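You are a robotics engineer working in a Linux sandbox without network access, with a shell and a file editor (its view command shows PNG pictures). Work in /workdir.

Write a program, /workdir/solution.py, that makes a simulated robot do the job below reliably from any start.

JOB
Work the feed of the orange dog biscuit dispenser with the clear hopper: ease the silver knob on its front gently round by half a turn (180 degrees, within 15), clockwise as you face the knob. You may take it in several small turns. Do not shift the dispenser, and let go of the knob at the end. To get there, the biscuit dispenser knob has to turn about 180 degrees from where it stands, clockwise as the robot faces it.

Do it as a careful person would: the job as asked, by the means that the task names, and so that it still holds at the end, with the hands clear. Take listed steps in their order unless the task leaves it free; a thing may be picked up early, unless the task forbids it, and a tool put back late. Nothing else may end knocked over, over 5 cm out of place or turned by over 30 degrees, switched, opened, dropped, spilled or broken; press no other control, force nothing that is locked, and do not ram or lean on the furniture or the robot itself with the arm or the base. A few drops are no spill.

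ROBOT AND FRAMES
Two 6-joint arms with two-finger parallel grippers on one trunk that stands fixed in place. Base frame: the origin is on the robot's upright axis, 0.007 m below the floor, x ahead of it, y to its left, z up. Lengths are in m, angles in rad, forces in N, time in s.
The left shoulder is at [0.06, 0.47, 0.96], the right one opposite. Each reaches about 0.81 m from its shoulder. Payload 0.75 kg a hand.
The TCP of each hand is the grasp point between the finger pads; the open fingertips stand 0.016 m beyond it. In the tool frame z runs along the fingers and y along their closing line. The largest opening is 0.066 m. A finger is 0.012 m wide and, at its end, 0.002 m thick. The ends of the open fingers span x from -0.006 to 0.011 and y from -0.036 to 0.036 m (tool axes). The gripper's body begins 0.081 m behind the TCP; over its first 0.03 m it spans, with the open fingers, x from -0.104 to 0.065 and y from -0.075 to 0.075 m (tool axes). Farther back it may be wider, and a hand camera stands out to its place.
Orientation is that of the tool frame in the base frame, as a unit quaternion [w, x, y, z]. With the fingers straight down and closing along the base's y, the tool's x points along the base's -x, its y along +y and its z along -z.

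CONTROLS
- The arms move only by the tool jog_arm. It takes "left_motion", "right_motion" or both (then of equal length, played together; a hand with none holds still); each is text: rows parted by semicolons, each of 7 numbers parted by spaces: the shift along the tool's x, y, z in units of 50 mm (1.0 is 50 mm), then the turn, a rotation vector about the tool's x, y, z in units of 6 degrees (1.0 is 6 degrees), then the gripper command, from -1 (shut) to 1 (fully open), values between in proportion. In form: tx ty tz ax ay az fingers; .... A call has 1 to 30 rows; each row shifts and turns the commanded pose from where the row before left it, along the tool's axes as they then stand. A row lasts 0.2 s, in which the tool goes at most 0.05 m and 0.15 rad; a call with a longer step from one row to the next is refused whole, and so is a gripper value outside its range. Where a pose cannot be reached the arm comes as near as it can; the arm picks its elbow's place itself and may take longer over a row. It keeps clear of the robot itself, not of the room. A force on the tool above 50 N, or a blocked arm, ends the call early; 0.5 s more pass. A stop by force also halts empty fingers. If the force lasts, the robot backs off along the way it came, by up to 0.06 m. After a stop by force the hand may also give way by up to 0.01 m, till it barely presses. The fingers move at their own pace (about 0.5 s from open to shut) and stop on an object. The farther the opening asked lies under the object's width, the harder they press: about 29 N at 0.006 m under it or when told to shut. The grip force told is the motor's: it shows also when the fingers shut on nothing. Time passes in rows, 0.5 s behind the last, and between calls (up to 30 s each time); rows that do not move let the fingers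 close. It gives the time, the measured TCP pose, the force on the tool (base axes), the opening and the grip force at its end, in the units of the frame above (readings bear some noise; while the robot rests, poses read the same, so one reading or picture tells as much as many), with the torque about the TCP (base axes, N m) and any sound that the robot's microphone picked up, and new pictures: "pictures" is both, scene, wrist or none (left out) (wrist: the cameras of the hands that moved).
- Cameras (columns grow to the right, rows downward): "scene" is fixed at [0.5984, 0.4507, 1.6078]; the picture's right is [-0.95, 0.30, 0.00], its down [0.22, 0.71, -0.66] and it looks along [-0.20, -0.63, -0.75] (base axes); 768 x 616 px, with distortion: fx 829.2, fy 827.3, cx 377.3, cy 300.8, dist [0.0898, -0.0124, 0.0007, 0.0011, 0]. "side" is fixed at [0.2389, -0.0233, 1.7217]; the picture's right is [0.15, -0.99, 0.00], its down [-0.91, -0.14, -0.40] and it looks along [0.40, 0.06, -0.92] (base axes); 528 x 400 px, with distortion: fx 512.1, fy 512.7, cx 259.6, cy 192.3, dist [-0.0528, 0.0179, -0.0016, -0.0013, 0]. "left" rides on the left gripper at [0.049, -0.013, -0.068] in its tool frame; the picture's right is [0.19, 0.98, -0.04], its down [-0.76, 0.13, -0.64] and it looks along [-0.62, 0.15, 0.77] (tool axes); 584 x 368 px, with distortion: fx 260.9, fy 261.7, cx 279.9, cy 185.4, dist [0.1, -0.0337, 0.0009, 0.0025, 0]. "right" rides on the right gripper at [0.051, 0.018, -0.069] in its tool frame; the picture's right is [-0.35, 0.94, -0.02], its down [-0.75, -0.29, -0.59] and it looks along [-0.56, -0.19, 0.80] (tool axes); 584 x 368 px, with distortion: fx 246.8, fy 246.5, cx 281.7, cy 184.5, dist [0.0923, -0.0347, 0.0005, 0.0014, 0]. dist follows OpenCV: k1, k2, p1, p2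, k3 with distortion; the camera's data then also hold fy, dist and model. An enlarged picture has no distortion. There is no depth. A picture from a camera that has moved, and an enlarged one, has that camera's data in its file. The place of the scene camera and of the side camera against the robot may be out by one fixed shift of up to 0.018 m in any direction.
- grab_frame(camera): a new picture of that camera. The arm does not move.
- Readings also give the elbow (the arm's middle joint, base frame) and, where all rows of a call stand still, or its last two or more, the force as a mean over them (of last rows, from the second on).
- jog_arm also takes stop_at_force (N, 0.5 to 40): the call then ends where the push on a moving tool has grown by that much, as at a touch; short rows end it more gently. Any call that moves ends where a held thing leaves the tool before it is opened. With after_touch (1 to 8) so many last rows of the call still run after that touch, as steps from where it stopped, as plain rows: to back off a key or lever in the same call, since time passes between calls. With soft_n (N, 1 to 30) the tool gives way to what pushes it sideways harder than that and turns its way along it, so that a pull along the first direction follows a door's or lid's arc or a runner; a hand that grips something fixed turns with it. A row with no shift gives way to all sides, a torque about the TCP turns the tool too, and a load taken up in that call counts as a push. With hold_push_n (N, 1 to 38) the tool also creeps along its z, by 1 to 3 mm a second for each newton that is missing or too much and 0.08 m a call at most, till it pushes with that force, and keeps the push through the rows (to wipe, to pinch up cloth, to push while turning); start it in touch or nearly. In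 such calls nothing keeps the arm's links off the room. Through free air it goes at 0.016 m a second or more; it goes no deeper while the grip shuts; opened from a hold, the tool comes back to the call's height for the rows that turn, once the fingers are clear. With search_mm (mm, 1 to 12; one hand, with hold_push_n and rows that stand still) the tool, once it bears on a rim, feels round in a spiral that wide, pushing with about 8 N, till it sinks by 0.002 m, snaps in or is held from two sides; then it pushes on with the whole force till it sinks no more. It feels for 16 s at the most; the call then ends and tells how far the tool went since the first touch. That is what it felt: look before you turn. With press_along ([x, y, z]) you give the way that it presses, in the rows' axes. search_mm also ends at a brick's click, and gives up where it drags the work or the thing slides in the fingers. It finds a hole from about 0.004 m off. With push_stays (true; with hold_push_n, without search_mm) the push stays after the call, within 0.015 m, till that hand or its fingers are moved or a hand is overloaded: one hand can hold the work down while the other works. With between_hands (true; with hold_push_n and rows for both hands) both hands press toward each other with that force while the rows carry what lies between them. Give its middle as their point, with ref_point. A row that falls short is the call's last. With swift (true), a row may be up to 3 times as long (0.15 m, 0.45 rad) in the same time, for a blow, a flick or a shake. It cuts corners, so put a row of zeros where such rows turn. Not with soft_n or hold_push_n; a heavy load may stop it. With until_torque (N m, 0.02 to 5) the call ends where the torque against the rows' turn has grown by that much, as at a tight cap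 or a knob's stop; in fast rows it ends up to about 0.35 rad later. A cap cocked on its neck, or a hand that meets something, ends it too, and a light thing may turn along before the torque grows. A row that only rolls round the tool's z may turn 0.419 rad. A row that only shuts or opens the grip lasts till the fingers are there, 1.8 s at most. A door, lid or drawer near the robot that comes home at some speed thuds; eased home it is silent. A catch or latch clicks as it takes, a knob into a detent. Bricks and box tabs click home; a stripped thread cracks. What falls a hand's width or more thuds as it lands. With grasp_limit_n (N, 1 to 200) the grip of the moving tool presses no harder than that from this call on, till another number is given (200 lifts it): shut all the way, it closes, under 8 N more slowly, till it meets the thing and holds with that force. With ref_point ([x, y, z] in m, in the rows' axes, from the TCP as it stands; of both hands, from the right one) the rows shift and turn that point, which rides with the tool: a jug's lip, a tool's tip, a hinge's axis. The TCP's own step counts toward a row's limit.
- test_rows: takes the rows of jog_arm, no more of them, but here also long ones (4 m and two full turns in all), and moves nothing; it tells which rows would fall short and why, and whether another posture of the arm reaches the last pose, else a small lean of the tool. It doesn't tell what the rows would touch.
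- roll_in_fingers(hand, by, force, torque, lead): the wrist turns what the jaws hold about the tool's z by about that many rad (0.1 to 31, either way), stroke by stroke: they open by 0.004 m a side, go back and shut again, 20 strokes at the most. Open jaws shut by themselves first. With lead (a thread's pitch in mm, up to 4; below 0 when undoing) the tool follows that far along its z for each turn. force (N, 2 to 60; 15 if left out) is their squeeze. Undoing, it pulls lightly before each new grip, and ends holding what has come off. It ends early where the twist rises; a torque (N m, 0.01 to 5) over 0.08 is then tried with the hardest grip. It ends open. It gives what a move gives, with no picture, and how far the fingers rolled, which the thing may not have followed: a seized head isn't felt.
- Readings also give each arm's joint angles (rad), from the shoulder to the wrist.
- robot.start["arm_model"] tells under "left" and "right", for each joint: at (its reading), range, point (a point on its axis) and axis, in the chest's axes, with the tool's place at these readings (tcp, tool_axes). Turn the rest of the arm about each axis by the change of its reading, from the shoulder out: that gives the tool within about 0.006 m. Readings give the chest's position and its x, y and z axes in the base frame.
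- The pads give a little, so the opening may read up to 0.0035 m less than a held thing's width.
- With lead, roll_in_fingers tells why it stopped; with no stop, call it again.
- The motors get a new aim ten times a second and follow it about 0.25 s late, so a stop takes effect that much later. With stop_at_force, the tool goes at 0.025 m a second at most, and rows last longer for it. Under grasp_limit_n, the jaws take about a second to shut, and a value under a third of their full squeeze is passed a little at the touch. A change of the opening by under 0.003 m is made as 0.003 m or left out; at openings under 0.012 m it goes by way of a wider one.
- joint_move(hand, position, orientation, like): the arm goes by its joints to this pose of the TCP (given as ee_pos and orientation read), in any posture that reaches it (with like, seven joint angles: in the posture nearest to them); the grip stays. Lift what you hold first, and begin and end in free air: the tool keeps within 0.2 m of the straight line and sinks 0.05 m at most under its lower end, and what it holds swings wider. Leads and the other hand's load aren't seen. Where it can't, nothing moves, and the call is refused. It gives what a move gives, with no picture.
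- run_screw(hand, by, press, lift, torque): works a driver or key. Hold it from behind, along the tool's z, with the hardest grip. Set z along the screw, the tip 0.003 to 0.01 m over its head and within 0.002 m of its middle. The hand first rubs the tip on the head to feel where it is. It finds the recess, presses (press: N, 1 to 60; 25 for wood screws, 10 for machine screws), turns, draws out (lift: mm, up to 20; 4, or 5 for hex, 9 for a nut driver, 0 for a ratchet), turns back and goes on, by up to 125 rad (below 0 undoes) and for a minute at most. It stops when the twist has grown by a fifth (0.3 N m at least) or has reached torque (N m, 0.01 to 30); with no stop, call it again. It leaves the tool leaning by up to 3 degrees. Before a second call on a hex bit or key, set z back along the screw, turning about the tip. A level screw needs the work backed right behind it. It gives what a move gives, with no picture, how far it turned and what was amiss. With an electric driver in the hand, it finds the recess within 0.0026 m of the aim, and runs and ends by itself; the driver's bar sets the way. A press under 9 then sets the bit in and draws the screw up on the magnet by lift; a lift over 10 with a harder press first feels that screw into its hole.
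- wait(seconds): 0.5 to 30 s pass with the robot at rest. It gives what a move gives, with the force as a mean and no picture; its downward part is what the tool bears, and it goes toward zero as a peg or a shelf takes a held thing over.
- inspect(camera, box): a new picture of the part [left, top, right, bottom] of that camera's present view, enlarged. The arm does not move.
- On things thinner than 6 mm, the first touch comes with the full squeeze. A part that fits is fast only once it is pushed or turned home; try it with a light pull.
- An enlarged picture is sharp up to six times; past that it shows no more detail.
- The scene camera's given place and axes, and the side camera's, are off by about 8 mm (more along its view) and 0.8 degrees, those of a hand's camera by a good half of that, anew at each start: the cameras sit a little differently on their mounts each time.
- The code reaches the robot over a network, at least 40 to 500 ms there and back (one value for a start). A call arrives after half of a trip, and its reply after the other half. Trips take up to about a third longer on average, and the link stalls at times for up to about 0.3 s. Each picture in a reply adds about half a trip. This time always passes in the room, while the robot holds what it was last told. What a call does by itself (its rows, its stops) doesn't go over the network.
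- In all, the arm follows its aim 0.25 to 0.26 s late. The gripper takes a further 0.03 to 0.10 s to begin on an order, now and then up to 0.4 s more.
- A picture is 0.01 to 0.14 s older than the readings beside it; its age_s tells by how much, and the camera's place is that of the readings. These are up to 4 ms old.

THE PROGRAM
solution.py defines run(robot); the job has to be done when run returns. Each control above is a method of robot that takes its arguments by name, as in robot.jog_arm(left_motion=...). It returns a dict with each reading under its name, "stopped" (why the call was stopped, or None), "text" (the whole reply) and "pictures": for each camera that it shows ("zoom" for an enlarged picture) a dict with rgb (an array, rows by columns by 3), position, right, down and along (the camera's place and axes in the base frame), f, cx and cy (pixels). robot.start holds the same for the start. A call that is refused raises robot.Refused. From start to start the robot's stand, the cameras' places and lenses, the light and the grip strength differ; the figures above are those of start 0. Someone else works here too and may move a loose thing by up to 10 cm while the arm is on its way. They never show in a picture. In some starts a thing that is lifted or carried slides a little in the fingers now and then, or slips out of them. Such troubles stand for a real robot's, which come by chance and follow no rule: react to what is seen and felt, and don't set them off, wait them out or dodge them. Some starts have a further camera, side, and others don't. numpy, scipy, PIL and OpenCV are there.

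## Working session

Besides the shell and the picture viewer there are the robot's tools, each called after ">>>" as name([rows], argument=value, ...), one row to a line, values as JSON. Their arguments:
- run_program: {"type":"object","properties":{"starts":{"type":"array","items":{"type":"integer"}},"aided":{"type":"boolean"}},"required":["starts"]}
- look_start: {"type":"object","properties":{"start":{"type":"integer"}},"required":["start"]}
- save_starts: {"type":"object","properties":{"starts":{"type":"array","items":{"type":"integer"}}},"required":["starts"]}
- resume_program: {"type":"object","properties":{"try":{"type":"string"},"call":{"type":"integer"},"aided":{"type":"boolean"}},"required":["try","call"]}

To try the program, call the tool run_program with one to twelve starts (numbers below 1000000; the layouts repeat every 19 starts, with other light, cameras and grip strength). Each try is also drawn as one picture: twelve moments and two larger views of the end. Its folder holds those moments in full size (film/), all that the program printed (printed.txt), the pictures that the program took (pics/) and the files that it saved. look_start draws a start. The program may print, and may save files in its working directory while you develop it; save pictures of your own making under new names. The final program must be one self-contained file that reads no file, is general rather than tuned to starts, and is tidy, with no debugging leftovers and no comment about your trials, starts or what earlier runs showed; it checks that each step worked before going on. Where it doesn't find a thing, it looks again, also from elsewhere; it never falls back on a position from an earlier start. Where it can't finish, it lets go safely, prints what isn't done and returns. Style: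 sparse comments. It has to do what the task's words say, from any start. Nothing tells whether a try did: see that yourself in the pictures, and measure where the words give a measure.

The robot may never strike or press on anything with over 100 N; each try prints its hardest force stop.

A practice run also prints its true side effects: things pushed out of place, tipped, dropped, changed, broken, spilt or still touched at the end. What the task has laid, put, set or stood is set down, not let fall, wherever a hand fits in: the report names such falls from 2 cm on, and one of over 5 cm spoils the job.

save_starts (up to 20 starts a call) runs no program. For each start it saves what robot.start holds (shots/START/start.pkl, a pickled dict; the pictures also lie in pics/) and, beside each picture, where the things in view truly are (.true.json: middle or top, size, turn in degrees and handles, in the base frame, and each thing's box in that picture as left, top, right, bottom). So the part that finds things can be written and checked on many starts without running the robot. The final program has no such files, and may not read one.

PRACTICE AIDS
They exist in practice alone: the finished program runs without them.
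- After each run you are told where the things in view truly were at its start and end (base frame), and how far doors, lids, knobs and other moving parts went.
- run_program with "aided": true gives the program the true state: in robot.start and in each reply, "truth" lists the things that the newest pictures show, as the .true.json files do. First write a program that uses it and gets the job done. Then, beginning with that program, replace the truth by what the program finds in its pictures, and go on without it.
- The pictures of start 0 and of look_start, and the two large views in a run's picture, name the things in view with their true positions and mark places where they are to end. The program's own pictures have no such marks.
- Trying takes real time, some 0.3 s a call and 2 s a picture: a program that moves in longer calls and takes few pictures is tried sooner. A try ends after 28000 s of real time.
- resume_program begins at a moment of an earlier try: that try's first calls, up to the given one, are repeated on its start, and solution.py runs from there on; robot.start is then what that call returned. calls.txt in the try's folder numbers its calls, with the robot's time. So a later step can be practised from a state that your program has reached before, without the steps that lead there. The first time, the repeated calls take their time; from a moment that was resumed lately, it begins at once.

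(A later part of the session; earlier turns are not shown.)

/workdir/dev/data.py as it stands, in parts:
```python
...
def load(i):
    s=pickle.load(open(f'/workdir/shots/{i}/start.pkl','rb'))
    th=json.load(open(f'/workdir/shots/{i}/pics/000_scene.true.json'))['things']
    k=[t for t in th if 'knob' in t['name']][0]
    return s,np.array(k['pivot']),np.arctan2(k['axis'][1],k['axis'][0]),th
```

```bash
cd /workdir && cat dev/part1.py
```

```text
"""Turn the biscuit dispenser's knob half a turn clockwise."""
from collections import namedtuple
from itertools import combinations, product

import cv2
import numpy as np
from scipy.ndimage import map_coordinates
from scipy.spatial.transform import Rotation

X, Y, Z = np.eye(3)
DEG = np.pi / 180

# Dispenser frame: origin on the knob's axis, x into the housing, z up.
# A box is (low corner, high corner, edge radius). Positive knob angles are clockwise.
BODY = ((0.007, -0.075, -0.115), (0.138, 0.075, 0.045), 0.011)
TRAY = ((-0.1145, -0.075, -0.115), (0.007, 0.075, -0.090), 0.003)
HOPPER = ((0.007, -0.065, 0.045), (0.138, 0.065, 0.240), 0.0)
FIN = ((-0.026, -0.025, -0.005), (-0.0025, 0.025, 0.005), 0.002)
FIN_FRONT, DISC_FRONT, DISC_RADIUS = FIN[0][0], FIN[1][0], 0.0237

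KNOB_HEIGHTS = (0.90, 1.06)

# End of a finger in the tool frame, y from its pad: three corners at the tip, three behind.
TIP = 0.016
FINGER = np.array([[-0.0014, 0, TIP], [0.0084, 0, TIP], [0.0084, 0.0022, TIP],
                   [-0.0129, 0.0033, -TIP], [0.0173, 0.0033, -TIP], [0.0149, 0.0161, -TIP]])


class Setback(Exception):
    """A step did not work; the hand backs off and looks again."""


# ---------------------------------------------------------------- geometry

def rot(vector):
    return Rotation.from_rotvec(vector).as_matrix()


def rotvec(matrix):
    return Rotation.from_matrix(matrix).as_rotvec()


def norm(v):
    return np.linalg.norm(v, axis=-1)


def unit(v):
    return v / np.maximum(norm(v), 1e-12)[..., None]


def fold(angle):
    """The fin looks the same every half turn: reduce to within a quarter turn of zero."""
    return (angle + np.pi / 2) % np.pi - np.pi / 2


class Pose(namedtuple("Pose", "p R")):
    def outer(self, points):
        return np.asarray(points) @ self.R.T + self.p

    def inner(self, points):
        return (np.asarray(points) - self.p) @ self.R

    def then(self, other):
        return Pose(self.outer(other.p), self.R @ other.R)

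    def to(self, other):
        return Pose(self.inner(other.p), self.R.T @ other.R)

    @property
    def yaw(self):
        return np.arctan2(self.R[1, 0], self.R[0, 0])


class Outline:
    """Silhouette of a convex solid with rounded edges, as seen from eye."""

    def __init__(self, corners, eye, radius=0.0, ends=None):
        self.eye, self.radius = eye, radius
        pairs = np.array([p for p in combinations(range(len(corners)), 2) if ends is None or p[0] < ends])
        a, b = corners[pairs.T]
        normals = unit(np.cross(a - eye, b - eye))
        side = normals @ (corners - eye).T
        sign = (side.max(1) < 1e-8) * 1.0 - (side.min(1) > -1e-8)
        self.a, self.b, self.normals = (v[sign != 0] for v in (a, b, normals * sign[:, None]))

    @classmethod
    def of_box(cls, box, eye, turn=0.0):
        low, high, radius = box
        corners = np.array(list(product(*zip(np.add(low, radius), np.subtract(high, radius)))))
        return cls(corners @ rot(X * turn).T, eye, radius)

    def covers(self, points, margin):
        return ((points - self.eye) @ self.normals.T < self.radius + margin).all(-1)

    def edges(self, step, trim):
        """Rows of (point, tangent, outward normal)."""
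        rows = []
        for a, b, normal in zip(self.a, self.b, self.normals):
            length, tangent = norm(b - a), unit(b - a)
            for s in np.linspace(trim, length - trim, max(0, int((length - 2 * trim) / step + 1))):
                rows.append([a + s * tangent + self.radius * normal, tangent, normal])
        return np.reshape(rows, (-1, 3, 3))


def housing_edges(eye):
    """Outline of body and tray; the normals point away from the orange."""
    body, tray, hopper = (Outline.of_box(box, eye) for box in (BODY, TRAY, HOPPER))
    parts = ((body.edges(0.004, 0.002), tray), (tray.edges(0.005, 0.012), body))
    rows = np.vstack([e[~other.covers(e[:, 0], 0.003)] for e, other in parts])
    behind = (rows[:, 0, 0] > 0.02) | (eye[0] > -0.02)
    return rows[~(behind & hopper.covers(rows[:, 0], 0.0))]


def disc_edges(eye, fin=None):
    """Rim of the knob's disc; the normals point away from the orange."""
    angles = np.arange(72) * 5 * DEG
    out = np.outer(np.cos(angles), Y) + np.outer(np.sin(angles), Z)
    rows = np.stack([DISC_RADIUS * out + DISC_FRONT * X, np.cross(out, X), -out], 1)
    return rows if fin is None else rows[~Outline.of_box(FIN, eye, fin).covers(rows[:, 0], 0.002)]


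def finger_outlines(eye, opening):
    return [Outline((FINGER + Y * opening / 2) * [1, side, 1], eye, ends=3) for side in (-1, 1)]


def finger_edges(eye, opening):
    """Outline of both fingertips; the normals point into the dark."""
    rows = np.vstack([o.edges(0.002, 0.0018) for o in finger_outlines(eye, opening)])
    return rows * [[1], [1], [-1]]


# ---------------------------------------------------------------- vision

def sample(image, uv):
    return map_coordinates(image, [uv[..., 1], uv[..., 0]], order=1, mode="nearest")


def blur(image, sigma):
    return cv2.GaussianBlur(image, (0, 0), sigma)


class View:
    """A picture with its camera; for a hand camera also the tool's pose and opening."""

    def __init__(self, picture, tool=None, opening=None):
        axes = np.array([picture["right"], picture["down"], picture["along"]]).T
        self.pose = Pose(np.array(picture["position"], float), rot(rotvec(axes)))
        self.tool, self.opening = tool, opening
        self.focal = np.array([picture["f"], picture.get("fy", picture["f"])])
        self.centre = np.array([picture["cx"], picture["cy"]])
        self.dist = np.r_[picture.get("dist", []), np.zeros(5)][:5]
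        self.rgb = blur(picture["rgb"].astype(np.float32), 0.8)
        self.size = np.array(self.rgb.shape[1::-1])
        red, green, blue = cv2.split(self.rgb)
        chroma, light = red - (green + blue) / 2, self.rgb.max(2)
        # Of each pair, the first ignores shading and the second places edges without bias.
        self.orange = (chroma / (red + 15), chroma / (blur(red, 8) + 15))
        self.light = (np.log(light + 20), light / (blur(light, 10) + 20))

    def project(self, points):
        d = self.pose.inner(points)
        x, y = np.moveaxis(d[..., :2] / np.maximum(d[..., 2:], 1e-3), -1, 0)
        k1, k2, p1, p2, k3 = self.dist
        r2 = np.minimum(x * x + y * y, 2.5)
        k = 1 + r2 * (k1 + r2 * (k2 + r2 * k3)) + np.clip(2 * (p1 * y + p2 * x), -0.05, 0.05)
        return np.stack([x * k + p2 * r2, y * k + p1 * r2], -1) * self.focal + self.centre

    def inside(self, uv, margin=4):
        return ((uv >= margin) & (uv < self.size - margin)).all(-1)

    def clear_of_fingers(self, points):
        if self.tool is None:
            return np.ones(points.shape[:-1], bool)
        one, other = finger_outlines(self.tool.inner(self.pose.p), self.opening)
        points = self.tool.inner(points)
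        return ~(one.covers(points, 0.002) | other.covers(points, 0.002))

    def unhidden(self, edges, pose):
        return edges[self.clear_of_fingers(pose.outer(edges[:, 0]))]

    def trace(self, edges, pose):
        """Edge points in the room and in the picture, with their normals in the picture."""
        points = pose.outer(edges[:, 0])
        uv = self.project(points)
        tangent, across = (self.project(points + 1e-4 * edges[:, k] @ pose.R.T) - uv for k in (1, 2))
        normal = unit(tangent)[:, ::-1] * [1, -1]
        return points, uv, normal * np.sign((across * normal).sum(1))[:, None]


def find_steps(image, uv, normal, reach):
    """Offset and height of the clearest downward step along each normal."""
    s = np.arange(-reach - 1, reach + 1.01, 0.5)
    values = sample(image, uv[:, None] + s[:, None] * normal[:, None])
    drop, s = values[:, :-4] - values[:, 4:], s[2:-2]
    best = np.clip((drop * (1 - 0.5 * (s / reach) ** 2)).argmax(1), 1, len(s) - 2)
    a, b, c = (drop[np.arange(len(uv)), best + k] for k in (-1, 0, 1))
    return s[best] + 0.5 * np.clip(0.5 * (a - c) / np.minimum(a - 2 * b + c, -1e-6), -1, 1), b


def align(groups, pose, prior, spread, reaches):
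    """Fit a pose to picture edges. groups(pose) lists (view, image pair, edges).

    Returns the pose and, for each group, how many points matched and how many were in view."""
    for reach in reaches:
        A, b = [np.diag(1 / spread)], [np.r_[prior.p - pose.p, rotvec(prior.R @ pose.R.T)] / spread]
        support = []
        for view, images, edges in groups(pose):
            points, uv, normal = view.trace(edges, pose)
            offset, height = find_steps(images[reach <= 3], uv, normal, reach)
            found = view.inside(uv) & (height > 0.06)
            support.append(((found & (abs(offset) < 1.5)).sum(), view.inside(uv).sum()))
            moves = [*np.eye(3), *(np.cross(axis, points - pose.p) for axis in np.eye(3))]
            J = np.stack([((view.project(points + 1e-5 * m) - uv) * normal).sum(1) / 1e-5 for m in moves], 1)
            weight = found / (1 + (2.5 * offset / reach) ** 2)
            A.append(J * weight[:, None])
            b.append(offset * weight)
        step = np.linalg.lstsq(np.vstack(A), np.concatenate(b), rcond=None)[0]
        pose = Pose(pose.p + step[:3], rot(step[3:]) @ pose.R)
    return pose, np.array(support)


def contrast(view, image, edges, pose, shifts, width, cap):
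    """For each shift of the pose, the mean step in the image across the edges."""
    points, _, normal = view.trace(edges, pose)
    uv = view.project(points + shifts[:, None])
    step = sample(image, uv - width * normal) - sample(image, uv + width * normal)
    return (np.clip(step, -cap / 2, cap) * view.inside(uv)).sum(1) / (cap * max(len(edges), 1))


def grid(*axes):
    return np.stack(np.meshgrid(*axes, indexing="ij"), -1).reshape(-1, len(axes))


def orange_mask(view):
    """About 1 on orange and red, -1 elsewhere, whatever the picture's colour cast."""
    pale = (view.orange[0] < np.percentile(view.orange[0], 70)) & (view.rgb.max(2) > np.median(view.rgb))
    white = view.rgb[pale].mean(0) if pale.any() else np.ones(3)
    red, green, blue = cv2.split(view.rgb * (white.mean() / white).astype(np.float32))
    return np.clip(((red - (green + blue) / 2) / (red + 15) - 0.19) / 0.09, -1, 1)


def colour_score(view, mask, knobs, R):
    """High with orange on tray and body, but neither around the tray nor on the fin."""
    patches = [(1.0, grid([-0.10, -0.07, -0.04], [-0.06, -0.02, 0.02, 0.06], [-0.10])),
               (0.7, grid([0.018], [-0.06, 0.06], [-0.09, -0.05, -0.01, 0.035])),
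               (0.3, grid([0.07, 0.12], [-0.066, 0.066], [-0.06, 0.03])),
               (0.3, grid([0.03, 0.11], [-0.04, 0.04], [0.23])),
               (-0.5, grid([-0.135], [-0.06, -0.02, 0.02, 0.06], [-0.10])),
               (-0.7, grid([-0.10, -0.07, -0.04], [-0.10, 0.10], [-0.10])),
               (-0.4, grid([-0.018, -0.010], [-0.008, 0.008], [0.003]))]
    score = 0
    for weight, points in patches:
        uv = view.project(knobs[..., None, :] + points @ R.T)
        score = score + weight * (sample(mask, uv) * view.inside(uv)).mean(-1)
    return score


def shifts_along_view(view, pose, across, deep):
    ray = unit(pose.p - view.pose.p)
    side = unit(np.cross(ray, view.pose.R[:, 1]))
    return grid(across, across, deep) @ np.array([side, np.cross(ray, side), ray])


def best_apart(rated, count, distance):
    """The best poses of (score, pose) pairs, with distance(a, b) over 1 between any two."""
    kept = []
    for _, pose in sorted(rated, key=lambda item: -item[0]):
        if len(kept) < count and all(distance(pose, other) > 1 for other in kept):
            kept.append(pose)
    return kept


def rough_places(view, mask):
    """Candidate poses: the whole workspace is searched by colour, the best spots by outline."""
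    trays = grid(np.arange(0.25, 0.95, 0.012), np.arange(-0.6, 0.6, 0.012), np.arange(*KNOB_HEIGHTS, 0.025) - 0.09)
    uv = view.project(trays)
    trays = trays[view.inside(uv) & (sample(blur(mask, 12), uv) > -0.3)]
    rated = []
    for R in rot(np.outer(np.arange(-80, 81, 8) * DEG, Z)):
        knobs = trays + R @ [0.065, 0, 0.10]
        score = colour_score(view, mask, knobs, R)
        rated += [(score[i], Pose(knobs[i], R)) for i in np.argsort(-score)[:100] if score[i] > 1.2]

    def bearing_apart(a, b):
        return norm(unit(a.p - view.pose.p) - unit(b.p - view.pose.p)) / 0.1 + abs(a.yaw - b.yaw) / 0.6

    places = []
    for spot in best_apart(rated, 3, bearing_apart):
        shifts = shifts_along_view(view, spot, np.arange(-6, 7) * 0.004, np.arange(-4, 5) * 0.03)
        heights = spot.p[2] + shifts[:, 2]
        shifts = shifts[(heights > KNOB_HEIGHTS[0]) & (heights < KNOB_HEIGHTS[1] + 0.02)]
        width = 0.005 * view.focal[0] / norm(spot.p - view.pose.p)
        soft, near = blur(mask, width / 2), []
        for R in rot(np.outer(spot.yaw + np.arange(-21, 22, 3) * DEG, Z)):
            pose = Pose(spot.p, R)
            score = contrast(view, soft, housing_edges(pose.inner(view.pose.p))[::2], pose, shifts, width, 2)
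            top = np.argsort(-score)[:20]
            score = score[top] + 0.15 * colour_score(view, mask, spot.p + shifts[top], R)
            near += [(s, Pose(spot.p + shift, R)) for s, shift in zip(score, shifts[top])]
        places += best_apart(near, 2, lambda a, b: norm(a.p - b.p) / 0.04 + abs(a.yaw - b.yaw) / 0.1)
    return places


def locate_in(view):
    """The dispenser's pose from one distant picture and a weight for it, or None."""
    def groups(pose):
        eye = pose.inner(view.pose.p)
        fin = Outline.of_box(FIN, eye).edges(0.004, 0.002) * [[1], [1], [-1]]
        parts = (housing_edges(eye), fin[fin[:, 0, 0] < FIN_FRONT + 0.003])
        return [(view, (mask / 4, view.orange[1]), view.unhidden(e, pose)) for e in parts]

    mask = orange_mask(view)
    tilt = 0.008 if view.tool is None else 0.04
    spread = np.array([0.02, 0.02, 0.03, tilt, tilt, 0.1])
    best = None
    for guess in rough_places(view, mask):
        pose, support = align(groups, guess, guess, spread, (9, 6, 5, 3, 3))
        matched, seen = support[0]
        colour = colour_score(view, mask, pose.p, pose.R)
        weight = matched * matched / max(seen, 1) * (colour - 1.2)
        if matched >= max(30, 0.35 * seen) and colour > 1.6 and (best is None or weight > best[1]):
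            best = pose, weight
    return best


def locate(views):
    """The upright pose on which the pictures agree, or None."""
    found = [(view, *result) for view in views for result in [locate_in(view)] if result]
    if not found:
        return None
    best = max(found, key=lambda item: item[2])[1]
    found = [f for f in found if norm(f[1].p - best.p) < 0.06 and abs(f[1].yaw - best.yaw) < 10 * DEG]
    rays = [unit(pose.p - view.pose.p) for view, pose, _ in found]
    trust = [weight * (np.eye(3) - 0.8 * np.outer(ray, ray)) for ray, (_, _, weight) in zip(rays, found)]
    p = np.linalg.solve(sum(trust), sum(W @ pose.p for W, (_, pose, _) in zip(trust, found)))
    return Pose(p, rot(Z * np.average([f[1].yaw for f in found], weights=[f[2] for f in found])))


def calibrate(views):
    """Where the fingers appear in the tool frame, if the hand camera's given place is believed."""
    def groups(pose):
        return [(v, v.light, finger_edges(pose.inner(v.pose.p), v.opening)) for v in views]

    given = Pose(np.zeros(3), np.eye(3))
    shifts = grid(*[np.arange(-8, 9) * 0.002] * 3)
    score = np.mean([contrast(v, im[0], e[::2], given, shifts, 4, 0.5) for v, im, e in groups(given)], 0)
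    guess = Pose(shifts[np.argmax(score - 0.005 * (norm(shifts) / 0.005) ** 2)], given.R)
    pose, support = align(groups, guess, given, np.repeat([0.005, 0.008], 3), (8, 6, 5, 3, 3, 3))
    if support[:, 0].sum() < 0.5 * support[:, 1].sum():
        raise Setback("the hand camera does not show the fingers clearly")
    return pose


def fin_angle(view, pose):
    """Direction of the straight lines on the fin's front, and how much it stands out."""
    angles = np.arange(-90, 90, 0.5) * DEG
    strip = grid([FIN_FRONT + 0.001], np.linspace(-0.021, 0.021, 22), np.linspace(-0.008, 0.008, 33))
    points = pose.outer(np.einsum("aij,pj->api", rot(np.outer(angles, X)), strip)).reshape(-1, 22, 33, 3)
    uv = view.project(points)
    shown = view.inside(uv) & view.clear_of_fingers(points)
    shade = sample(np.log(view.rgb[..., 1] + 20), uv)
    slope = np.clip(shade[..., 2:] - shade[..., :-2], -0.15, 0.15) * (shown[..., 2:] & shown[..., :-2])
    score = (slope.mean(1) ** 2).sum(1)
    best = angles[score.argmax()]
    return best, score.max() / max(score[abs(fold(angles - best)) > 25 * DEG].max(), 1e-9)


def sight(view, guess, doubt):
    """The dispenser's pose and the fin's angle from a close picture; doubt is the guess's error in m."""
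    def groups(pose):
        eye = pose.inner(view.pose.p)
        parts = (disc_edges(eye, fin), housing_edges(eye))
        return [(view, view.orange, view.unhidden(e, pose)) for e in parts]

    fin = None
    deep = np.linspace(-0.7 * doubt, 0.7 * doubt, 1 + 2 * int(doubt / 0.012))
    shifts = shifts_along_view(view, guess, np.arange(-doubt, doubt + 1e-6, 0.002), deep)
    score = sum(contrast(view, im[0], e[::2], guess, shifts, 4, 0.25) for _, im, e in groups(guess))
    pose = Pose(guess.p + shifts[score.argmax()], guess.R)
    spread = np.repeat([doubt / 2, 0.03], 3)
    pose, _ = align(groups, pose, guess, spread, (12, 10, 8, 6, 5))
    fin, _ = fin_angle(view, pose)
    pose, (disc, housing) = align(groups, pose, guess, spread, (5, 3, 3, 3))
    if disc[0] < max(12, 0.45 * disc[1]) or housing[0] < max(8, 0.35 * housing[1]):
        raise Setback("the hand camera does not show the knob where it was expected")
    fin, clarity = fin_angle(view, pose)
    return pose, fin if clarity > 1.5 else None
```

```bash
cd /workdir && cat dev/part2.py; cat dev/dbg.py; cat dev/build.sh; cat dev/t_plan.py; cat dev/data.py; cat dev/sheet.py
```

```text
# ---------------------------------------------------------------- arm

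BEND, ROLL = 5, 6
JOINT_MARGIN = 0.08
WIDE_OPEN = 0.066
POINTING_DOWN = rot(Y * np.pi)


class Arm:
    def __init__(self, robot, hand):
        self.robot, self.hand, self.side = robot, hand, 1 if hand == "left" else -1
        model = robot.start["arm_model"][hand]
        chest = Pose(np.array(robot.start["chest position"]), np.array(robot.start["chest axes"]).T)
        self.home = np.array(model["at"])
        self.axes, self.points = np.array(model["axis"]) @ chest.R.T, chest.outer(model["point"])
        self.home_pose = Pose(chest.outer(model["tcp"]), rot(rotvec(chest.R @ np.array(model["tool_axes"]).T)))
        margin = JOINT_MARGIN * norm(self.axes)
        self.low, self.high = np.array(model["range"]).T + [margin, -margin]
        self.shoulder = self.points[1]
        self.hand_length = norm(self.home_pose.p - self.points[BEND])
        # How far each joint's command must lead it, going down and going up; updated at every move.
        self.usual_lead = np.array([[-3, -42, 0, -17, -8, -10, -8], [3, -4, 0, 1, 8, 3, 8]]) / 1000
        self.lead = self.usual_lead.copy()
        self.read(robot.start)
        self.command, self.gap = self.pose, WIDE_OPEN
        self.finger_views = [self.tool_view(robot.start["pictures"][hand])]
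        self.fingers = Pose(np.zeros(3), np.eye(3))

    def forward(self, q):
        """Tool pose and Jacobian at the joint angles q."""
        link, axes, points = Pose(np.zeros(3), np.eye(3)), [], []
        for axis, point, R in zip(self.axes, self.points, rot(self.axes * (q - self.home)[:, None])):
            axes.append(link.R @ axis)
            points.append(link.outer(point))
            link = link.then(Pose(point - R @ point, R))
        tool = link.then(self.home_pose)
        return tool, np.vstack([np.cross(axes, tool.p - np.array(points)).T, np.array(axes).T])

    def inverse(self, pose, q):
        """Joint angles near q for a pose, regardless of the joints' ranges, or None."""
        scale = np.repeat([1, 0.2], 3)
        for _ in range(50):
            tool, J = self.forward(q)
            error, J = scale * np.r_[pose.p - tool.p, rotvec(pose.R @ tool.R.T)], scale[:, None] * J
            if norm(error) < 2e-5:
                return q
            step = J.T @ np.linalg.solve(J @ J.T + 1e-5 * np.eye(6), error)
            q = q + step * 0.3 / max(0.3, abs(step).max())
        return None

    def follow(self, poses, q):
        """Joint angles along a path, the roll cut to its range; None if another joint can't follow."""
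        path = []
        for pose in poses:
            q = self.inverse(pose, q)
            if q is None or ((q < self.low - 1e-6) | (q > self.high + 1e-6))[:ROLL].any():
                return None
            path.append(np.clip(q, self.low, self.high))

    def read(self, reply):
        w, x, y, z = reply[f"{self.hand}_orientation"]
        self.pose = Pose(np.array(reply[f"{self.hand}_ee_pos"]), Rotation.from_quat([x, y, z, w]).as_matrix())
        self.opening = reply[f"{self.hand}_opening"]
        angles = np.array(reply[f"{self.hand}_joint angles"])
        q = self.inverse(self.pose, angles)
        self.q = angles if q is None else q

    def jog(self, poses, gap=None, **options):
        """Command these poses, a row each. Tells whether the call ran through."""
        self.gap = self.gap if gap is None else gap
        rows = []
        for pose in poses:
            step, self.command = self.command.to(pose), pose
            row = [*step.p / 0.05, *rotvec(step.R) / (6 * DEG), 2 * self.gap / WIDE_OPEN - 1]
            rows.append(" ".join(f"{value:.5f}" for value in row))
        try:
            reply = self.robot.jog_arm(**{f"{self.hand}_motion": "; ".join(rows)}, **options)
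        except self.robot.Refused as refusal:
            self.command = self.pose
            raise Setback(f"a move was refused ({refusal})")
        self.read(reply)
        if reply["stopped"] or "out of reach" in reply["text"]:
            self.command = self.pose
            return False
        return True

    def grip(self, gap, **options):
        return self.jog([self.command] * 3, gap, **options)

    def move(self, target, step=0.02, gap=None):
        """Go straight to a pose, leading each joint by what its friction takes."""
        way = self.pose.to(target)
        count = int(np.clip(np.ceil(max(norm(way.p) / step, norm(rotvec(way.R)) / 0.11)), 2, 27))
        line = [self.pose.then(Pose(way.p * s, rot(rotvec(way.R) * s))) for s in np.linspace(0, 1, count + 1)]
        path = self.follow(line, self.q)
        if path is None:
            raise Setback("the pose is out of the arm's reach")
        held = self.inverse(self.command, self.q)
        lead = np.zeros(7) if held is None else held - self.q
        joints, rising, moved, rows = np.arange(7), np.zeros(7, int), np.zeros(7, bool), []
        for before, q in zip(path, path[1:]):
            moving = abs(q - before) > 0.001 / count
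            rising, moved = np.where(moving, q > before, rising), moved | moving
            lead = np.where(moving, self.lead[rising, joints], lead)
            rows += [q + lead] if rows else [before + lead, q + lead]
        if not self.jog([self.forward(q)[0] for q in rows + rows[-1:]], gap):
            raise Setback("the arm was held up on its way")
        lead = np.clip(rows[-1] - self.q, self.usual_lead - 0.025, self.usual_lead + 0.025)
        self.lead[rising[moved], joints[moved]] = lead[rising[moved], joints[moved]]

    def roll(self, angle, step):
        count = int(np.clip(np.ceil(abs(angle) / step), 1, 29))
        turns = [*np.arange(1, count + 1) * angle / count, angle]
        return self.jog([Pose(self.command.p, self.command.R @ rot(Z * turn)) for turn in turns])

    def travel(self, q, splits=2):
        """Change to the posture q through free air."""
        pose = self.forward(q)[0]
        x, y, z, w = Rotation.from_matrix(pose.R).as_quat().tolist()
        try:
            reply = self.robot.joint_move(hand=self.hand, position=pose.p.tolist(),
                                          orientation=[w, x, y, z], like=q.tolist())
        except self.robot.Refused as refusal:
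            if not splits:
                raise Setback(f"a change of posture was refused ({refusal})")
            self.travel((self.q + q) / 2, splits - 1)
            self.travel(q, splits - 1)
            return
        self.read(reply)
        arrived = not reply["stopped"] and abs(self.q - q).max() < 0.3
        self.command = pose if arrived else self.pose
        if not arrived:
            raise Setback("the arm did not reach its posture")

    def stand_at(self, position, R=POINTING_DOWN):
        q = self.inverse(Pose(np.multiply(position, [1, self.side, 1]), R), self.home)
        if q is None:
            raise Setback("the pose is out of the arm's reach")
        if abs(q - self.q).max() > 0.08:
            self.travel(q)

    def park(self):
        self.stand_at([0.21, 0.33, 1.16])

    def tool_view(self, picture):
        view = View(picture, opening=self.opening)
        view.pose = self.pose.to(view.pose)
        return view

    def picture(self):
        return self.robot.grab_frame(camera=self.hand)["pictures"][self.hand]

    def view(self, picture=None, recalibrate=False):
        """The hand camera's view, its place corrected by where it shows the fingers."""
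        picture = picture or self.picture()
        if recalibrate:
            self.finger_views = self.finger_views[-3:] + [self.tool_view(picture)]
            self.fingers = calibrate(self.finger_views)
        view = View(picture, self.pose, self.opening)
        view.pose = self.pose.then(self.fingers.to(self.pose.to(view.pose)))
        return view


# ---------------------------------------------------------------- grasp planning

ENTRY_GAP = 0.036
PAD_MIDDLE = np.array([0.002, 0, 0.009])
ROLL_ROOM = 112 * DEG   # any farther and the camera bracket nears the bench
SKEW_ALLOWED = 18 * DEG  # closing fingers bring the fin round by this much
FRONT, NEAR, FAR, HOVER = (0.03, 0.0), (0.06, 0.0), (0.11, 0.02), (0.14, 0.10)


class Grasp:
    """A way to take the fin: the arm, the hand's lean against the knob's axis, the posture."""

    def __init__(self, arm, swing, pitch, q=None):
        self.arm, self.swing, self.pitch, self.q = arm, swing, pitch, q
        self.lean = np.hypot(swing, pitch)
        self.R = rot(Y * pitch + Z * swing) @ rot(Y * np.pi / 2)

    def pose(self, dispenser, roll):
        """The tool with the middle of its pads on the knob's axis. At roll 0 the bracket is up."""
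        R = self.R @ rot(Z * roll)
        depth = DISC_FRONT - 0.003 - ENTRY_GAP / 2 * np.sin(self.lean) - (TIP - PAD_MIDDLE[2])
        return dispenser.then(Pose(X * max(depth, FIN_FRONT + 0.007) - R @ PAD_MIDDLE, R))

    def standoff(self, dispenser, roll, distance):
        """Back from the grasp and above it, shifted so that the hand camera has the knob in view."""
        back, up = distance
        p, R = self.pose(dispenser, roll)
        p = p - back * R[:, 2] + up * Z
        camera = self.arm.finger_views[0]
        for shift in np.arange(0, 0.081, 0.004):
            tool = Pose(p + shift * R[:, 0], R)
            if camera.project(tool.inner(dispenser.p) + X * (0.015 + 0.2 * back))[1] > 8:
                break
        return tool

    def roll_for(self, fin):
        """The roll that lays the pads on a fin at this angle."""
        x, y, _ = rot(X * fin)[:, 1] @ self.R
        return fin - np.pi / 2 + fold(np.arctan2(y, x) - fin + np.pi / 2)

    def roll_range(self):
        arm = self.arm
        sense = np.sign(arm.axes[ROLL] @ arm.home_pose.R[:, 2])
        ends = np.sort(sense * (np.array([arm.low[ROLL], arm.high[ROLL]]) - self.q[ROLL]))
        return np.clip(ends, -ROLL_ROOM, ROLL_ROOM)

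    def stroke(self, fin, goal):
        """First and last roll of the stroke that gets nearest to the goal, and the angle it ends at."""
        low, high = self.roll_range()
        options = []
        for half_turns in range(-3, 3):
            first, last = (self.roll_for(angle) + half_turns * np.pi for angle in (fin, goal))
            start, end = np.clip([first, last], low, high)
            if abs(start - first) <= SKEW_ALLOWED:
                options.append((abs(end - last) + 0.01 * abs(start - np.pi / 2), start, end, goal + end - last))
        if not options:
            raise Setback("the wrist cannot line up with the fin")
        return min(options)[1:]

    def way_out(self, dispenser, roll):
        """Joint angles from the grasp back to the hovering pose, or None."""
        poses = [self.pose(dispenser, roll)] + [self.standoff(dispenser, roll, d) for d in (NEAR, FAR, HOVER)]
        return self.arm.follow(poses, self.q)


def plan(arms, dispenser, fin, posture=None):
    """The grasp that leans least, yet is in easy reach and leaves the wrist half a turn.

    The hand always points down a little, which keeps its body above things on the bench."""
    options = []
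    for arm, swing, pitch in product(arms, np.arange(-32, 33, 2) * DEG, np.arange(10, 29, 2) * DEG):
        grasp = Grasp(arm, swing, pitch)
        stretch = norm(grasp.pose(dispenser, 0).outer(-arm.hand_length * Z) - arm.shoulder)
        cost = (np.hypot(swing, pitch - 14 * DEG) / DEG + 10 * (max(0, stretch - 0.57) / 0.02) ** 2
                + 2 * max(0, abs(dispenser.yaw + swing) / DEG - 40))
        if stretch < 0.602:
            options.append((cost, grasp))
    best_cost, best = np.inf, None
    for cost, grasp in sorted(options, key=lambda option: option[0]):
        if cost >= best_cost:
            break
        arm = grasp.arm
        q = arm.inverse(grasp.pose(dispenser, 0), arm.home if posture is None else posture)
        if q is None:
            continue
        flipped = q * [1, 1, 1, 1, 1, -1, 1] + np.array([0, 0, 0, 0, np.pi, 0, np.pi])
        for q in [(a + np.pi) % (2 * np.pi) - np.pi for a in (q, flipped)] if posture is None else [q]:
            option = Grasp(arm, grasp.swing, grasp.pitch, q)
            low, high = option.roll_range()
            skew = max(0, low - option.roll_for(0))
            if skew > SKEW_ALLOWED - 6 * DEG or high < option.roll_for(np.pi) + 8 * DEG:
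                continue
            path = option.way_out(dispenser, option.stroke(fin, fin + np.pi)[0])
            if path is None:
                continue
            bend = (path[:, BEND] * np.sign(q[BEND])).min()
            total = cost + 0.5 * skew / DEG + 100 * max(0, 0.3 - bend) + 0.5 * abs(q[4])
            if total < best_cost:
                best_cost, best = total, option
    if best is None:
        raise Setback("the knob is out of reach")
    return best


# ---------------------------------------------------------------- the job

TURN = np.pi
CLOSE_ENOUGH = 5 * DEG
SQUEEZE = 10
PLAY = 0.003


class Job:
    def __init__(self, robot):
        self.robot = robot
        self.arms = [Arm(robot, hand) for hand in ("left", "right")]
        self.fixed_cameras = [c for c in ("scene", "side") if c in robot.start["pictures"]]
        self.grasp = self.dispenser = None
        self.fin, self.goal = 0.0, None

    @property
    def arm(self):
        return self.grasp.arm

    def room_views(self):
        return [View(self.robot.grab_frame(camera=c)["pictures"][c]) for c in self.fixed_cameras]

    def find(self, use_hands):
        """Locate the dispenser with the fixed cameras, else with the hands' cameras from above."""
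        for arm in self.arms:
            arm.park()
        self.dispenser = None if use_hands else locate(self.room_views())
        for heading, arm in product((-15, 20, -45), self.arms):
            if self.dispenser is not None:
                return
            arm.stand_at([0.27, 0.14, 1.24], rot(Z * heading * arm.side * DEG) @ rot(Y * 150 * DEG))
            self.dispenser = locate([arm.view()])
            arm.park()
        if self.dispenser is None:
            raise Setback("the dispenser is not to be seen")

    def next_stroke(self):
        return self.grasp.stroke(self.fin, self.fin + TURN if self.goal is None else self.goal)

    def look(self, doubt, recalibrate=False):
        """Update the dispenser's pose; gives the fin's angle nearest to the expected one, or None."""
        self.dispenser, fin = sight(self.arm.view(recalibrate=recalibrate), self.dispenser, doubt)
        return None if fin is None else self.fin + fold(fin - self.fin)

    def stand_off(self, distance, roll=None, **options):
        roll = self.next_stroke()[0] if roll is None else roll
        self.arm.move(self.grasp.standoff(self.dispenser, roll, distance), **options)

    def replan(self):
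        self.grasp = plan([self.arm], self.dispenser, self.fin, self.grasp.q)

    def approach(self):
        self.grasp = plan(self.arms, self.dispenser, self.fin)
        self.arm.travel(self.grasp.way_out(self.dispenser, self.grasp.stroke(self.fin, self.fin + TURN)[0])[-1])
        self.look(0.06, recalibrate=True)
        self.stand_off(FAR)
        fin = self.look(0.02, recalibrate=True)
        self.fin = self.fin if fin is None else fin
        self.replan()
        self.read_knob(self.next_stroke()[0], step=0.015)

    def read_knob(self, roll, step):
        """Measure the fin's angle with the fingers clear of it."""
        for distance in (NEAR, FAR):
            self.stand_off(distance, roll, step=step, gap=ENTRY_GAP)
            fin = self.look(0.016, recalibrate=True)
            if fin is not None:
                self.fin = fin
                self.goal = fin + TURN if self.goal is None else self.goal
                return
        raise Setback("the knob's angle cannot be read")

    def miss(self, roll):
        """The way from the tool to the grasp, in the tool's axes."""
        return self.arm.pose.inner(self.grasp.pose(self.dispenser, roll).p)

    def enter(self, roll):
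        """Bring the open fingers around the fin, centred on the knob's axis."""
        for _ in range(3):
            p, R = self.grasp.pose(self.dispenser, roll)
            self.arm.move(Pose(p - FRONT[0] * R[:, 2], R), step=0.008)
            self.look(0.012)
            if norm(self.miss(roll)[:2]) < 0.006:
                break
        else:
            raise Setback("the hand does not line up with the knob")
        for tolerance in (0.0015, 0.0015, 0.002, 0.003):
            self.arm.move(self.grasp.pose(self.dispenser, roll), step=0.004)
            self.look(0.006)
            if norm(self.miss(roll) * [1, 1, 0.6]) < tolerance:
                return
        raise Setback("the fingers do not centre on the knob")

    def pinch(self):
        self.arm.grip(0.0, grasp_limit_n=SQUEEZE)
        if not 0.006 < self.arm.opening < 0.022:
            raise Setback("the fin is not between the fingers")

    def turn(self):
        arm = self.arm
        start, end, reached = self.next_stroke()
        self.enter(start)
        self.pinch()
        # A little play lets the fin slide between the pads instead of dragging the dispenser.
        if PLAY:
            arm.grip(arm.opening + PLAY, grasp_limit_n=200)
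        parts = int(np.ceil(abs(end - start) / (46 * DEG))) or 1
        for angle in np.linspace(self.fin, reached, parts + 1)[1:]:
            if not arm.roll((end - start) / parts, 4 * DEG):
                raise Setback("the turn was held up")
            self.fin = angle
            self.look(0.006)
        self.pinch()
        arm.grip(ENTRY_GAP)
        arm.move(arm.pose.then(Pose(-FRONT[0] * Z, np.eye(3))), step=0.005)
        self.read_knob(end, step=0.01)

    def back_off(self):
        """Let go, draw the fingers straight out and rise clear of the bench."""
        if self.grasp is None:
            return
        arm = self.arm
        if arm.opening < ENTRY_GAP - 0.004:
            arm.grip(ENTRY_GAP)
        clear = -self.dispenser.inner(arm.pose.p)[0]
        if clear < 0.07:
            arm.move(arm.pose.then(Pose((clear - 0.08) * Z, np.eye(3))), step=0.005)
        rise = self.dispenser.p[2] + 0.13 - arm.pose.p[2]
        if rise > 0.03:
            arm.move(Pose(arm.pose.outer(-0.07 * Z) + rise * Z, arm.pose.R), gap=WIDE_OPEN)
        self.grasp = None

    def remaining(self):
        return TURN if self.goal is None else self.goal - self.fin

    def attempt(self, use_hands):
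        self.back_off()
        self.find(use_hands)
        self.approach()
        for _ in range(5):
            if abs(self.remaining()) < CLOSE_ENOUGH:
                return
            self.turn()
        raise Setback("the knob does not follow the fingers")


def run(robot):
    job = Job(robot)
    trouble = None
    for use_hands in (False, False, True, False, True):
        try:
            job.attempt(use_hands)
            trouble = None
            break
        except Setback as setback:
            trouble = setback
            print(f"Starting over: {setback}.")
    try:
        job.back_off()
    except Setback as setback:
        print(f"The hand could not withdraw fully: {setback}.")
    turned = (TURN - job.remaining()) / DEG
    if trouble is None:
        print(f"Done: the knob is turned {turned:.0f} degrees clockwise and released.")
    else:
        print(f"Not done: the knob is turned about {turned:.0f} of 180 degrees; {trouble}.")


# ---- practice logging
import pickle as _pk
np.set_printoptions(precision=1, suppress=True, linewidth=200)
_LOG=[]; _TXT=[]; _S=[]; _C=[]
def _p(*a): _TXT.append(' '.join(str(x) for x in a))
class _Proxy:
    def __init__(s, r): s._r=r; s.start=r.start; s.Refused=r.Refused; _LOG.append(('start',{},None,r.start))
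    def __getattr__(s, n):
        def f(**k):
            r=getattr(s._r,n)(**k); _LOG.append((f'{len(_LOG)}',k,n,r))
            if n!='grab_frame':
                h=k.get('hand') or ('left' if 'left_motion' in k else 'right')
                kn=[t for t in r.get('truth',[]) if 'knob' in t['name']]
                _p(f"  #{len(_LOG)-1} {n} {h} t={r['t']} F",np.array(r[h+'_ft_force']),'o',r[h+'_opening'],r[h+'_gripper_force'],r['stopped'] or '',[l for l in r['text'].split('\n') if 'reach' in l or 'sound' in l] or '',(kn[0]['now'],kn[0]['pivot']) if kn else '')
            return r
        return f
_sight,_cal,_plan,_move,_run,_loc=sight,calibrate,plan,Arm.move,run,locate
def sight(view,guess,doubt,*a,**k):
    _S.append([len(_LOG)-1,tuple(view.pose),tuple(view.tool),view.opening,tuple(guess),doubt,None])
    p,f=_sight(view,guess,doubt,*a,**k); _S[-1][-1]=(tuple(p),f)
    _p(f'sight#{len(_LOG)-1}',p.p*1000,'d',(p.p-guess.p)*1000,'rot',rotvec(p.R)/DEG,'fin',None if f is None else round(f/DEG,1),'pad',p.inner(view.tool.outer(PAD_MIDDLE))*1000); return p,f
def calibrate(v):
    p=_cal(v); _p('calib',p.p*1000,rotvec(p.R)/DEG); return p
def locate(v):
    p=_loc(v); _p('locate',None if p is None else (p.p*1000,round(p.yaw/DEG,1))); return p
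def plan(*a,**k):
    g=_plan(*a,**k); _p('plan',g.arm.hand,round(g.swing/DEG),round(g.pitch/DEG),np.round(g.q,2).tolist(),g.roll_range()/DEG); return g
def _mv(s,t,*a,**k):
    _move(s,t,*a,**k); _p('move err',(s.pose.p-t.p)*1000,rotvec(s.pose.R@t.R.T)/DEG,np.round(s.lead*1000).astype(int)[:,[0,1,3,4,5]].T.tolist())
Arm.move=_mv
def run(robot):
    try: _run(_Proxy(robot))
    finally:
        _pk.dump(_LOG,open('log.pkl','wb')); _pk.dump(_S,open('sights.pkl','wb')); open('dbg.txt','w').write('\n'.join(_TXT)+'\n')
cd /workdir/dev; cat part1.py part2.py > sol.py; cat sol.py dbg.py "$@" > ../solution.py
from sol import *; from data import load; import time
np.set_printoptions(precision=2,suppress=True,linewidth=200)
class R: pass
HP=np.vstack([grid([-.125,-.06],[-.022,.022],[-.08,-.14]),grid([-.03,.03],[-.075,.075],[-.08,-.11]),grid([.065],[-.03,.03],[-.06,-.1]),grid([0],[-.036,.036],[.016]),grid([-.03,.03],[-.03,.03],[-.15,-.2])])
for i in range(19):
    s,pv,yaw,th=load(i); r=R(); r.start=s; arms=[Arm(r,h) for h in('left','right')]; D=Pose(pv,rot(Z*yaw)); t=time.time()
    g=plan(arms,D,0.0); t=time.time()-t; st=g.stroke(0,np.pi); w=g.way_out(D,st[0]); a=g.arm
    qp=a.inverse(Pose(np.array([0.21,0.33*a.side,1.16]),POINTING_DOWN),a.home)
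    P=np.array([a.forward(qp+(w[-1]-qp)*f)[0].outer(HP) for f in np.linspace(0,1,30)])
    print(i,a.hand,round(g.swing/DEG),round(g.pitch/DEG),g.q,(g.roll_range()/DEG).round(),(np.array(st)/DEG).round(),'bend',w[:,5],'reach %.3f'%norm(g.pose(D,0).outer(-0.2*Z)-a.shoulder),'transit zmin %.2f Xmax %.2f yfar %.2f'%(P[...,2].min()-pv[2],D.inner(P)[...,0].max(),(-a.side*P[...,1]).max()),'%.1fs'%t)
print(qp)
import pickle,json,numpy as np,glob
def load(i):
    s=pickle.load(open(f'/workdir/shots/{i}/start.pkl','rb'))
    th=json.load(open(f'/workdir/shots/{i}/pics/000_scene.true.json'))['things']
    k=[t for t in th if 'knob' in t['name']][0]
    return s,np.array(k['pivot']),np.arctan2(k['axis'][1],k['axis'][0]),th
import pickle,sys,numpy as np,cv2
from PIL import Image
def sheet(ims,out,cols,size):
    ims=[cv2.resize(i,size,interpolation=cv2.INTER_AREA) for i in ims]
    while len(ims)%cols: ims.append(np.zeros_like(ims[0]))
    Image.fromarray(np.vstack([np.hstack(ims[r:r+cols]) for r in range(0,len(ims),cols)])).save(out)
if __name__=='__main__':
    L=pickle.load(open(sys.argv[1]+'/log.pkl','rb')); cams=sys.argv[2].split(','); ims=[]
    for tag,_,_,r in L:
        if len(sys.argv)>5 and tag not in sys.argv[5].split(','): continue
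        for c in cams:
            if c in r.get('pictures',{}):
                im=r['pictures'][c]['rgb'].copy(); cv2.putText(im,tag,(5,25),0,0.8,(255,255,0),2); ims.append(im)
    w=int(sys.argv[4]); sheet(ims,'/workdir/v/s.png',int(sys.argv[3]),(w,w*ims[0].shape[0]//ims[0].shape[1]))
```

View /workdir/start0/pics/000_scene.png

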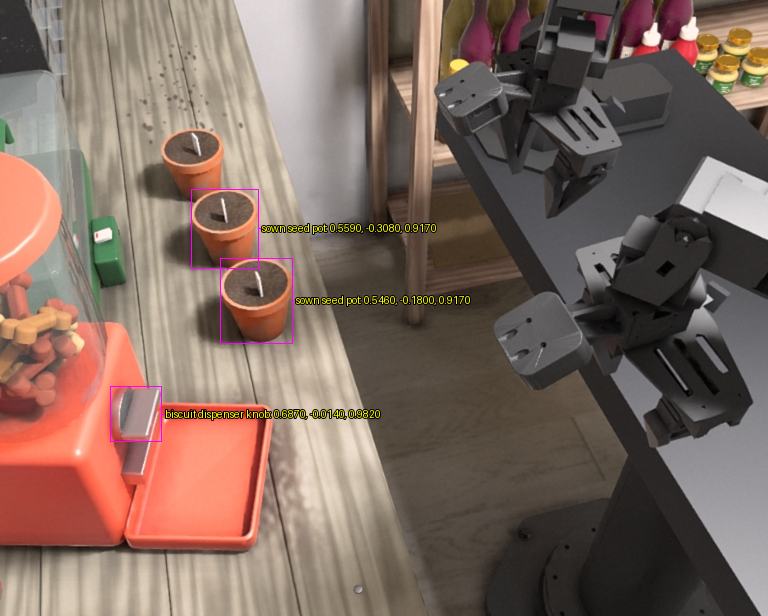

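```bash
cd /workdir/dev && export OMP_NUM_THREADS=1 && python3 -c "
from data import load
import numpy as np
np.set_printoptions(precision=3,suppress=True,linewidth=200)
s,pv,yaw,th=load(16)
for h in ('left','right'):
    m=s['arm_model'][h]
    for k in m: print(h,k,np.array(m[k]).tolist())
for i in range(19):
    s,pv,yaw,th=load(i); print(i,pv,round(np.degrees(yaw),1))
"
```

```text
left at [0.87127, 0.10716, 0.00017, 1.36363, 0.00122, 1.68651, 0.8704]
left range [[-3.05433, 3.05433], [-1.81514, 1.22173], [0.0, 0.0], [0.03491, 3.10669], [-3.05433, 3.05433], [-1.8326, 2.19911], [-3.05433, 3.05433]]
left point [[0.06, 0.47, -0.048], [0.06, 0.47, 0.0], [0.06, 0.47, 0.0], [0.1188, 0.4002, 0.2919], [0.2469, 0.2479, 0.3119], [0.311, 0.1718, 0.3219], [0.3098, 0.1729, 0.2172]]
left axis [[0.0, 0.0, -1.0], [0.7652, 0.6438, 0.0], [0.0, 0.0, 0.0], [0.7652, 0.6438, 0.0], [-0.6406, 0.7613, -0.0999], [0.7652, 0.6437, -0.0013], [0.0111, -0.0112, 0.9999]]
left slides [False, False, False, False, False, False, False]
left tcp [0.3088, 0.174, 0.1222]
left tool_axes [[-0.9999, 0.0001, 0.0103], [0.0002, 0.9999, 0.0112], [-0.0103, 0.0112, -0.9999]]
right at [1.05697, 0.31905, 0.0, 1.06867, 0.00087, 1.76994, 1.05558]
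right range [[-3.05433, 3.05433], [-1.81514, 1.22173], [0.0, 0.0], [0.03491, 3.10669], [-3.05433, 3.05433], [-1.8326, 2.19911], [-3.05433, 3.05433]]
right point [[0.06, -0.47, -0.0481], [0.06, -0.47, 0.0], [0.06, -0.47, 0.0], [0.134, -0.3388, 0.2662], [0.2307, -0.1676, 0.3026], [0.279, -0.0819, 0.3209], [0.2781, -0.0834, 0.2161]]
right axis [[0.0, 0.0, 1.0], [-0.8708, 0.4916, 0.0], [0.0, 0.0, 0.0], [-0.8708, 0.4916, 0.0], [0.4833, 0.8563, 0.1822], [-0.8709, 0.4914, 0.0008], [-0.0085, -0.0135, -0.9999]]
right slides [False, False, False, False, False, False, False]
right tcp [0.2774, -0.0846, 0.1211]
right tool_axes [[-1.0, -0.0007, 0.0078], [-0.0008, 0.9999, -0.0135], [-0.0077, -0.0135, -0.9999]]
0 [ 0.694 -0.016  0.982] -18.6
1 [ 0.729 -0.019  0.976] 16.3
2 [ 0.645 -0.082  0.971] 2.9
3 [ 0.655 -0.058  0.977] 6.9
4 [0.644 0.059 0.967] -15.2
5 [0.501 0.019 0.967] 16.8
6 [0.652 0.049 0.966] 40.5
7 [0.528 0.005 0.966] -6.9
8 [0.653 0.098 0.974] -8.6
9 [ 0.717 -0.044  0.973] -5.8
10 [0.652 0.001 0.982] -2.3
11 [ 0.693 -0.056  0.967] 2.3
12 [ 0.653 -0.017  0.976] 12.7
13 [0.631 0.032 0.984] 13.3
14 [0.734 0.075 0.972] -1.7
15 [ 0.635 -0.087  0.981] -18.6
16 [0.734 0.036 0.977] -5.1
17 [ 0.674 -0.101  0.968] -14.5
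18 [0.727 0.044 0.973] -8.0
```

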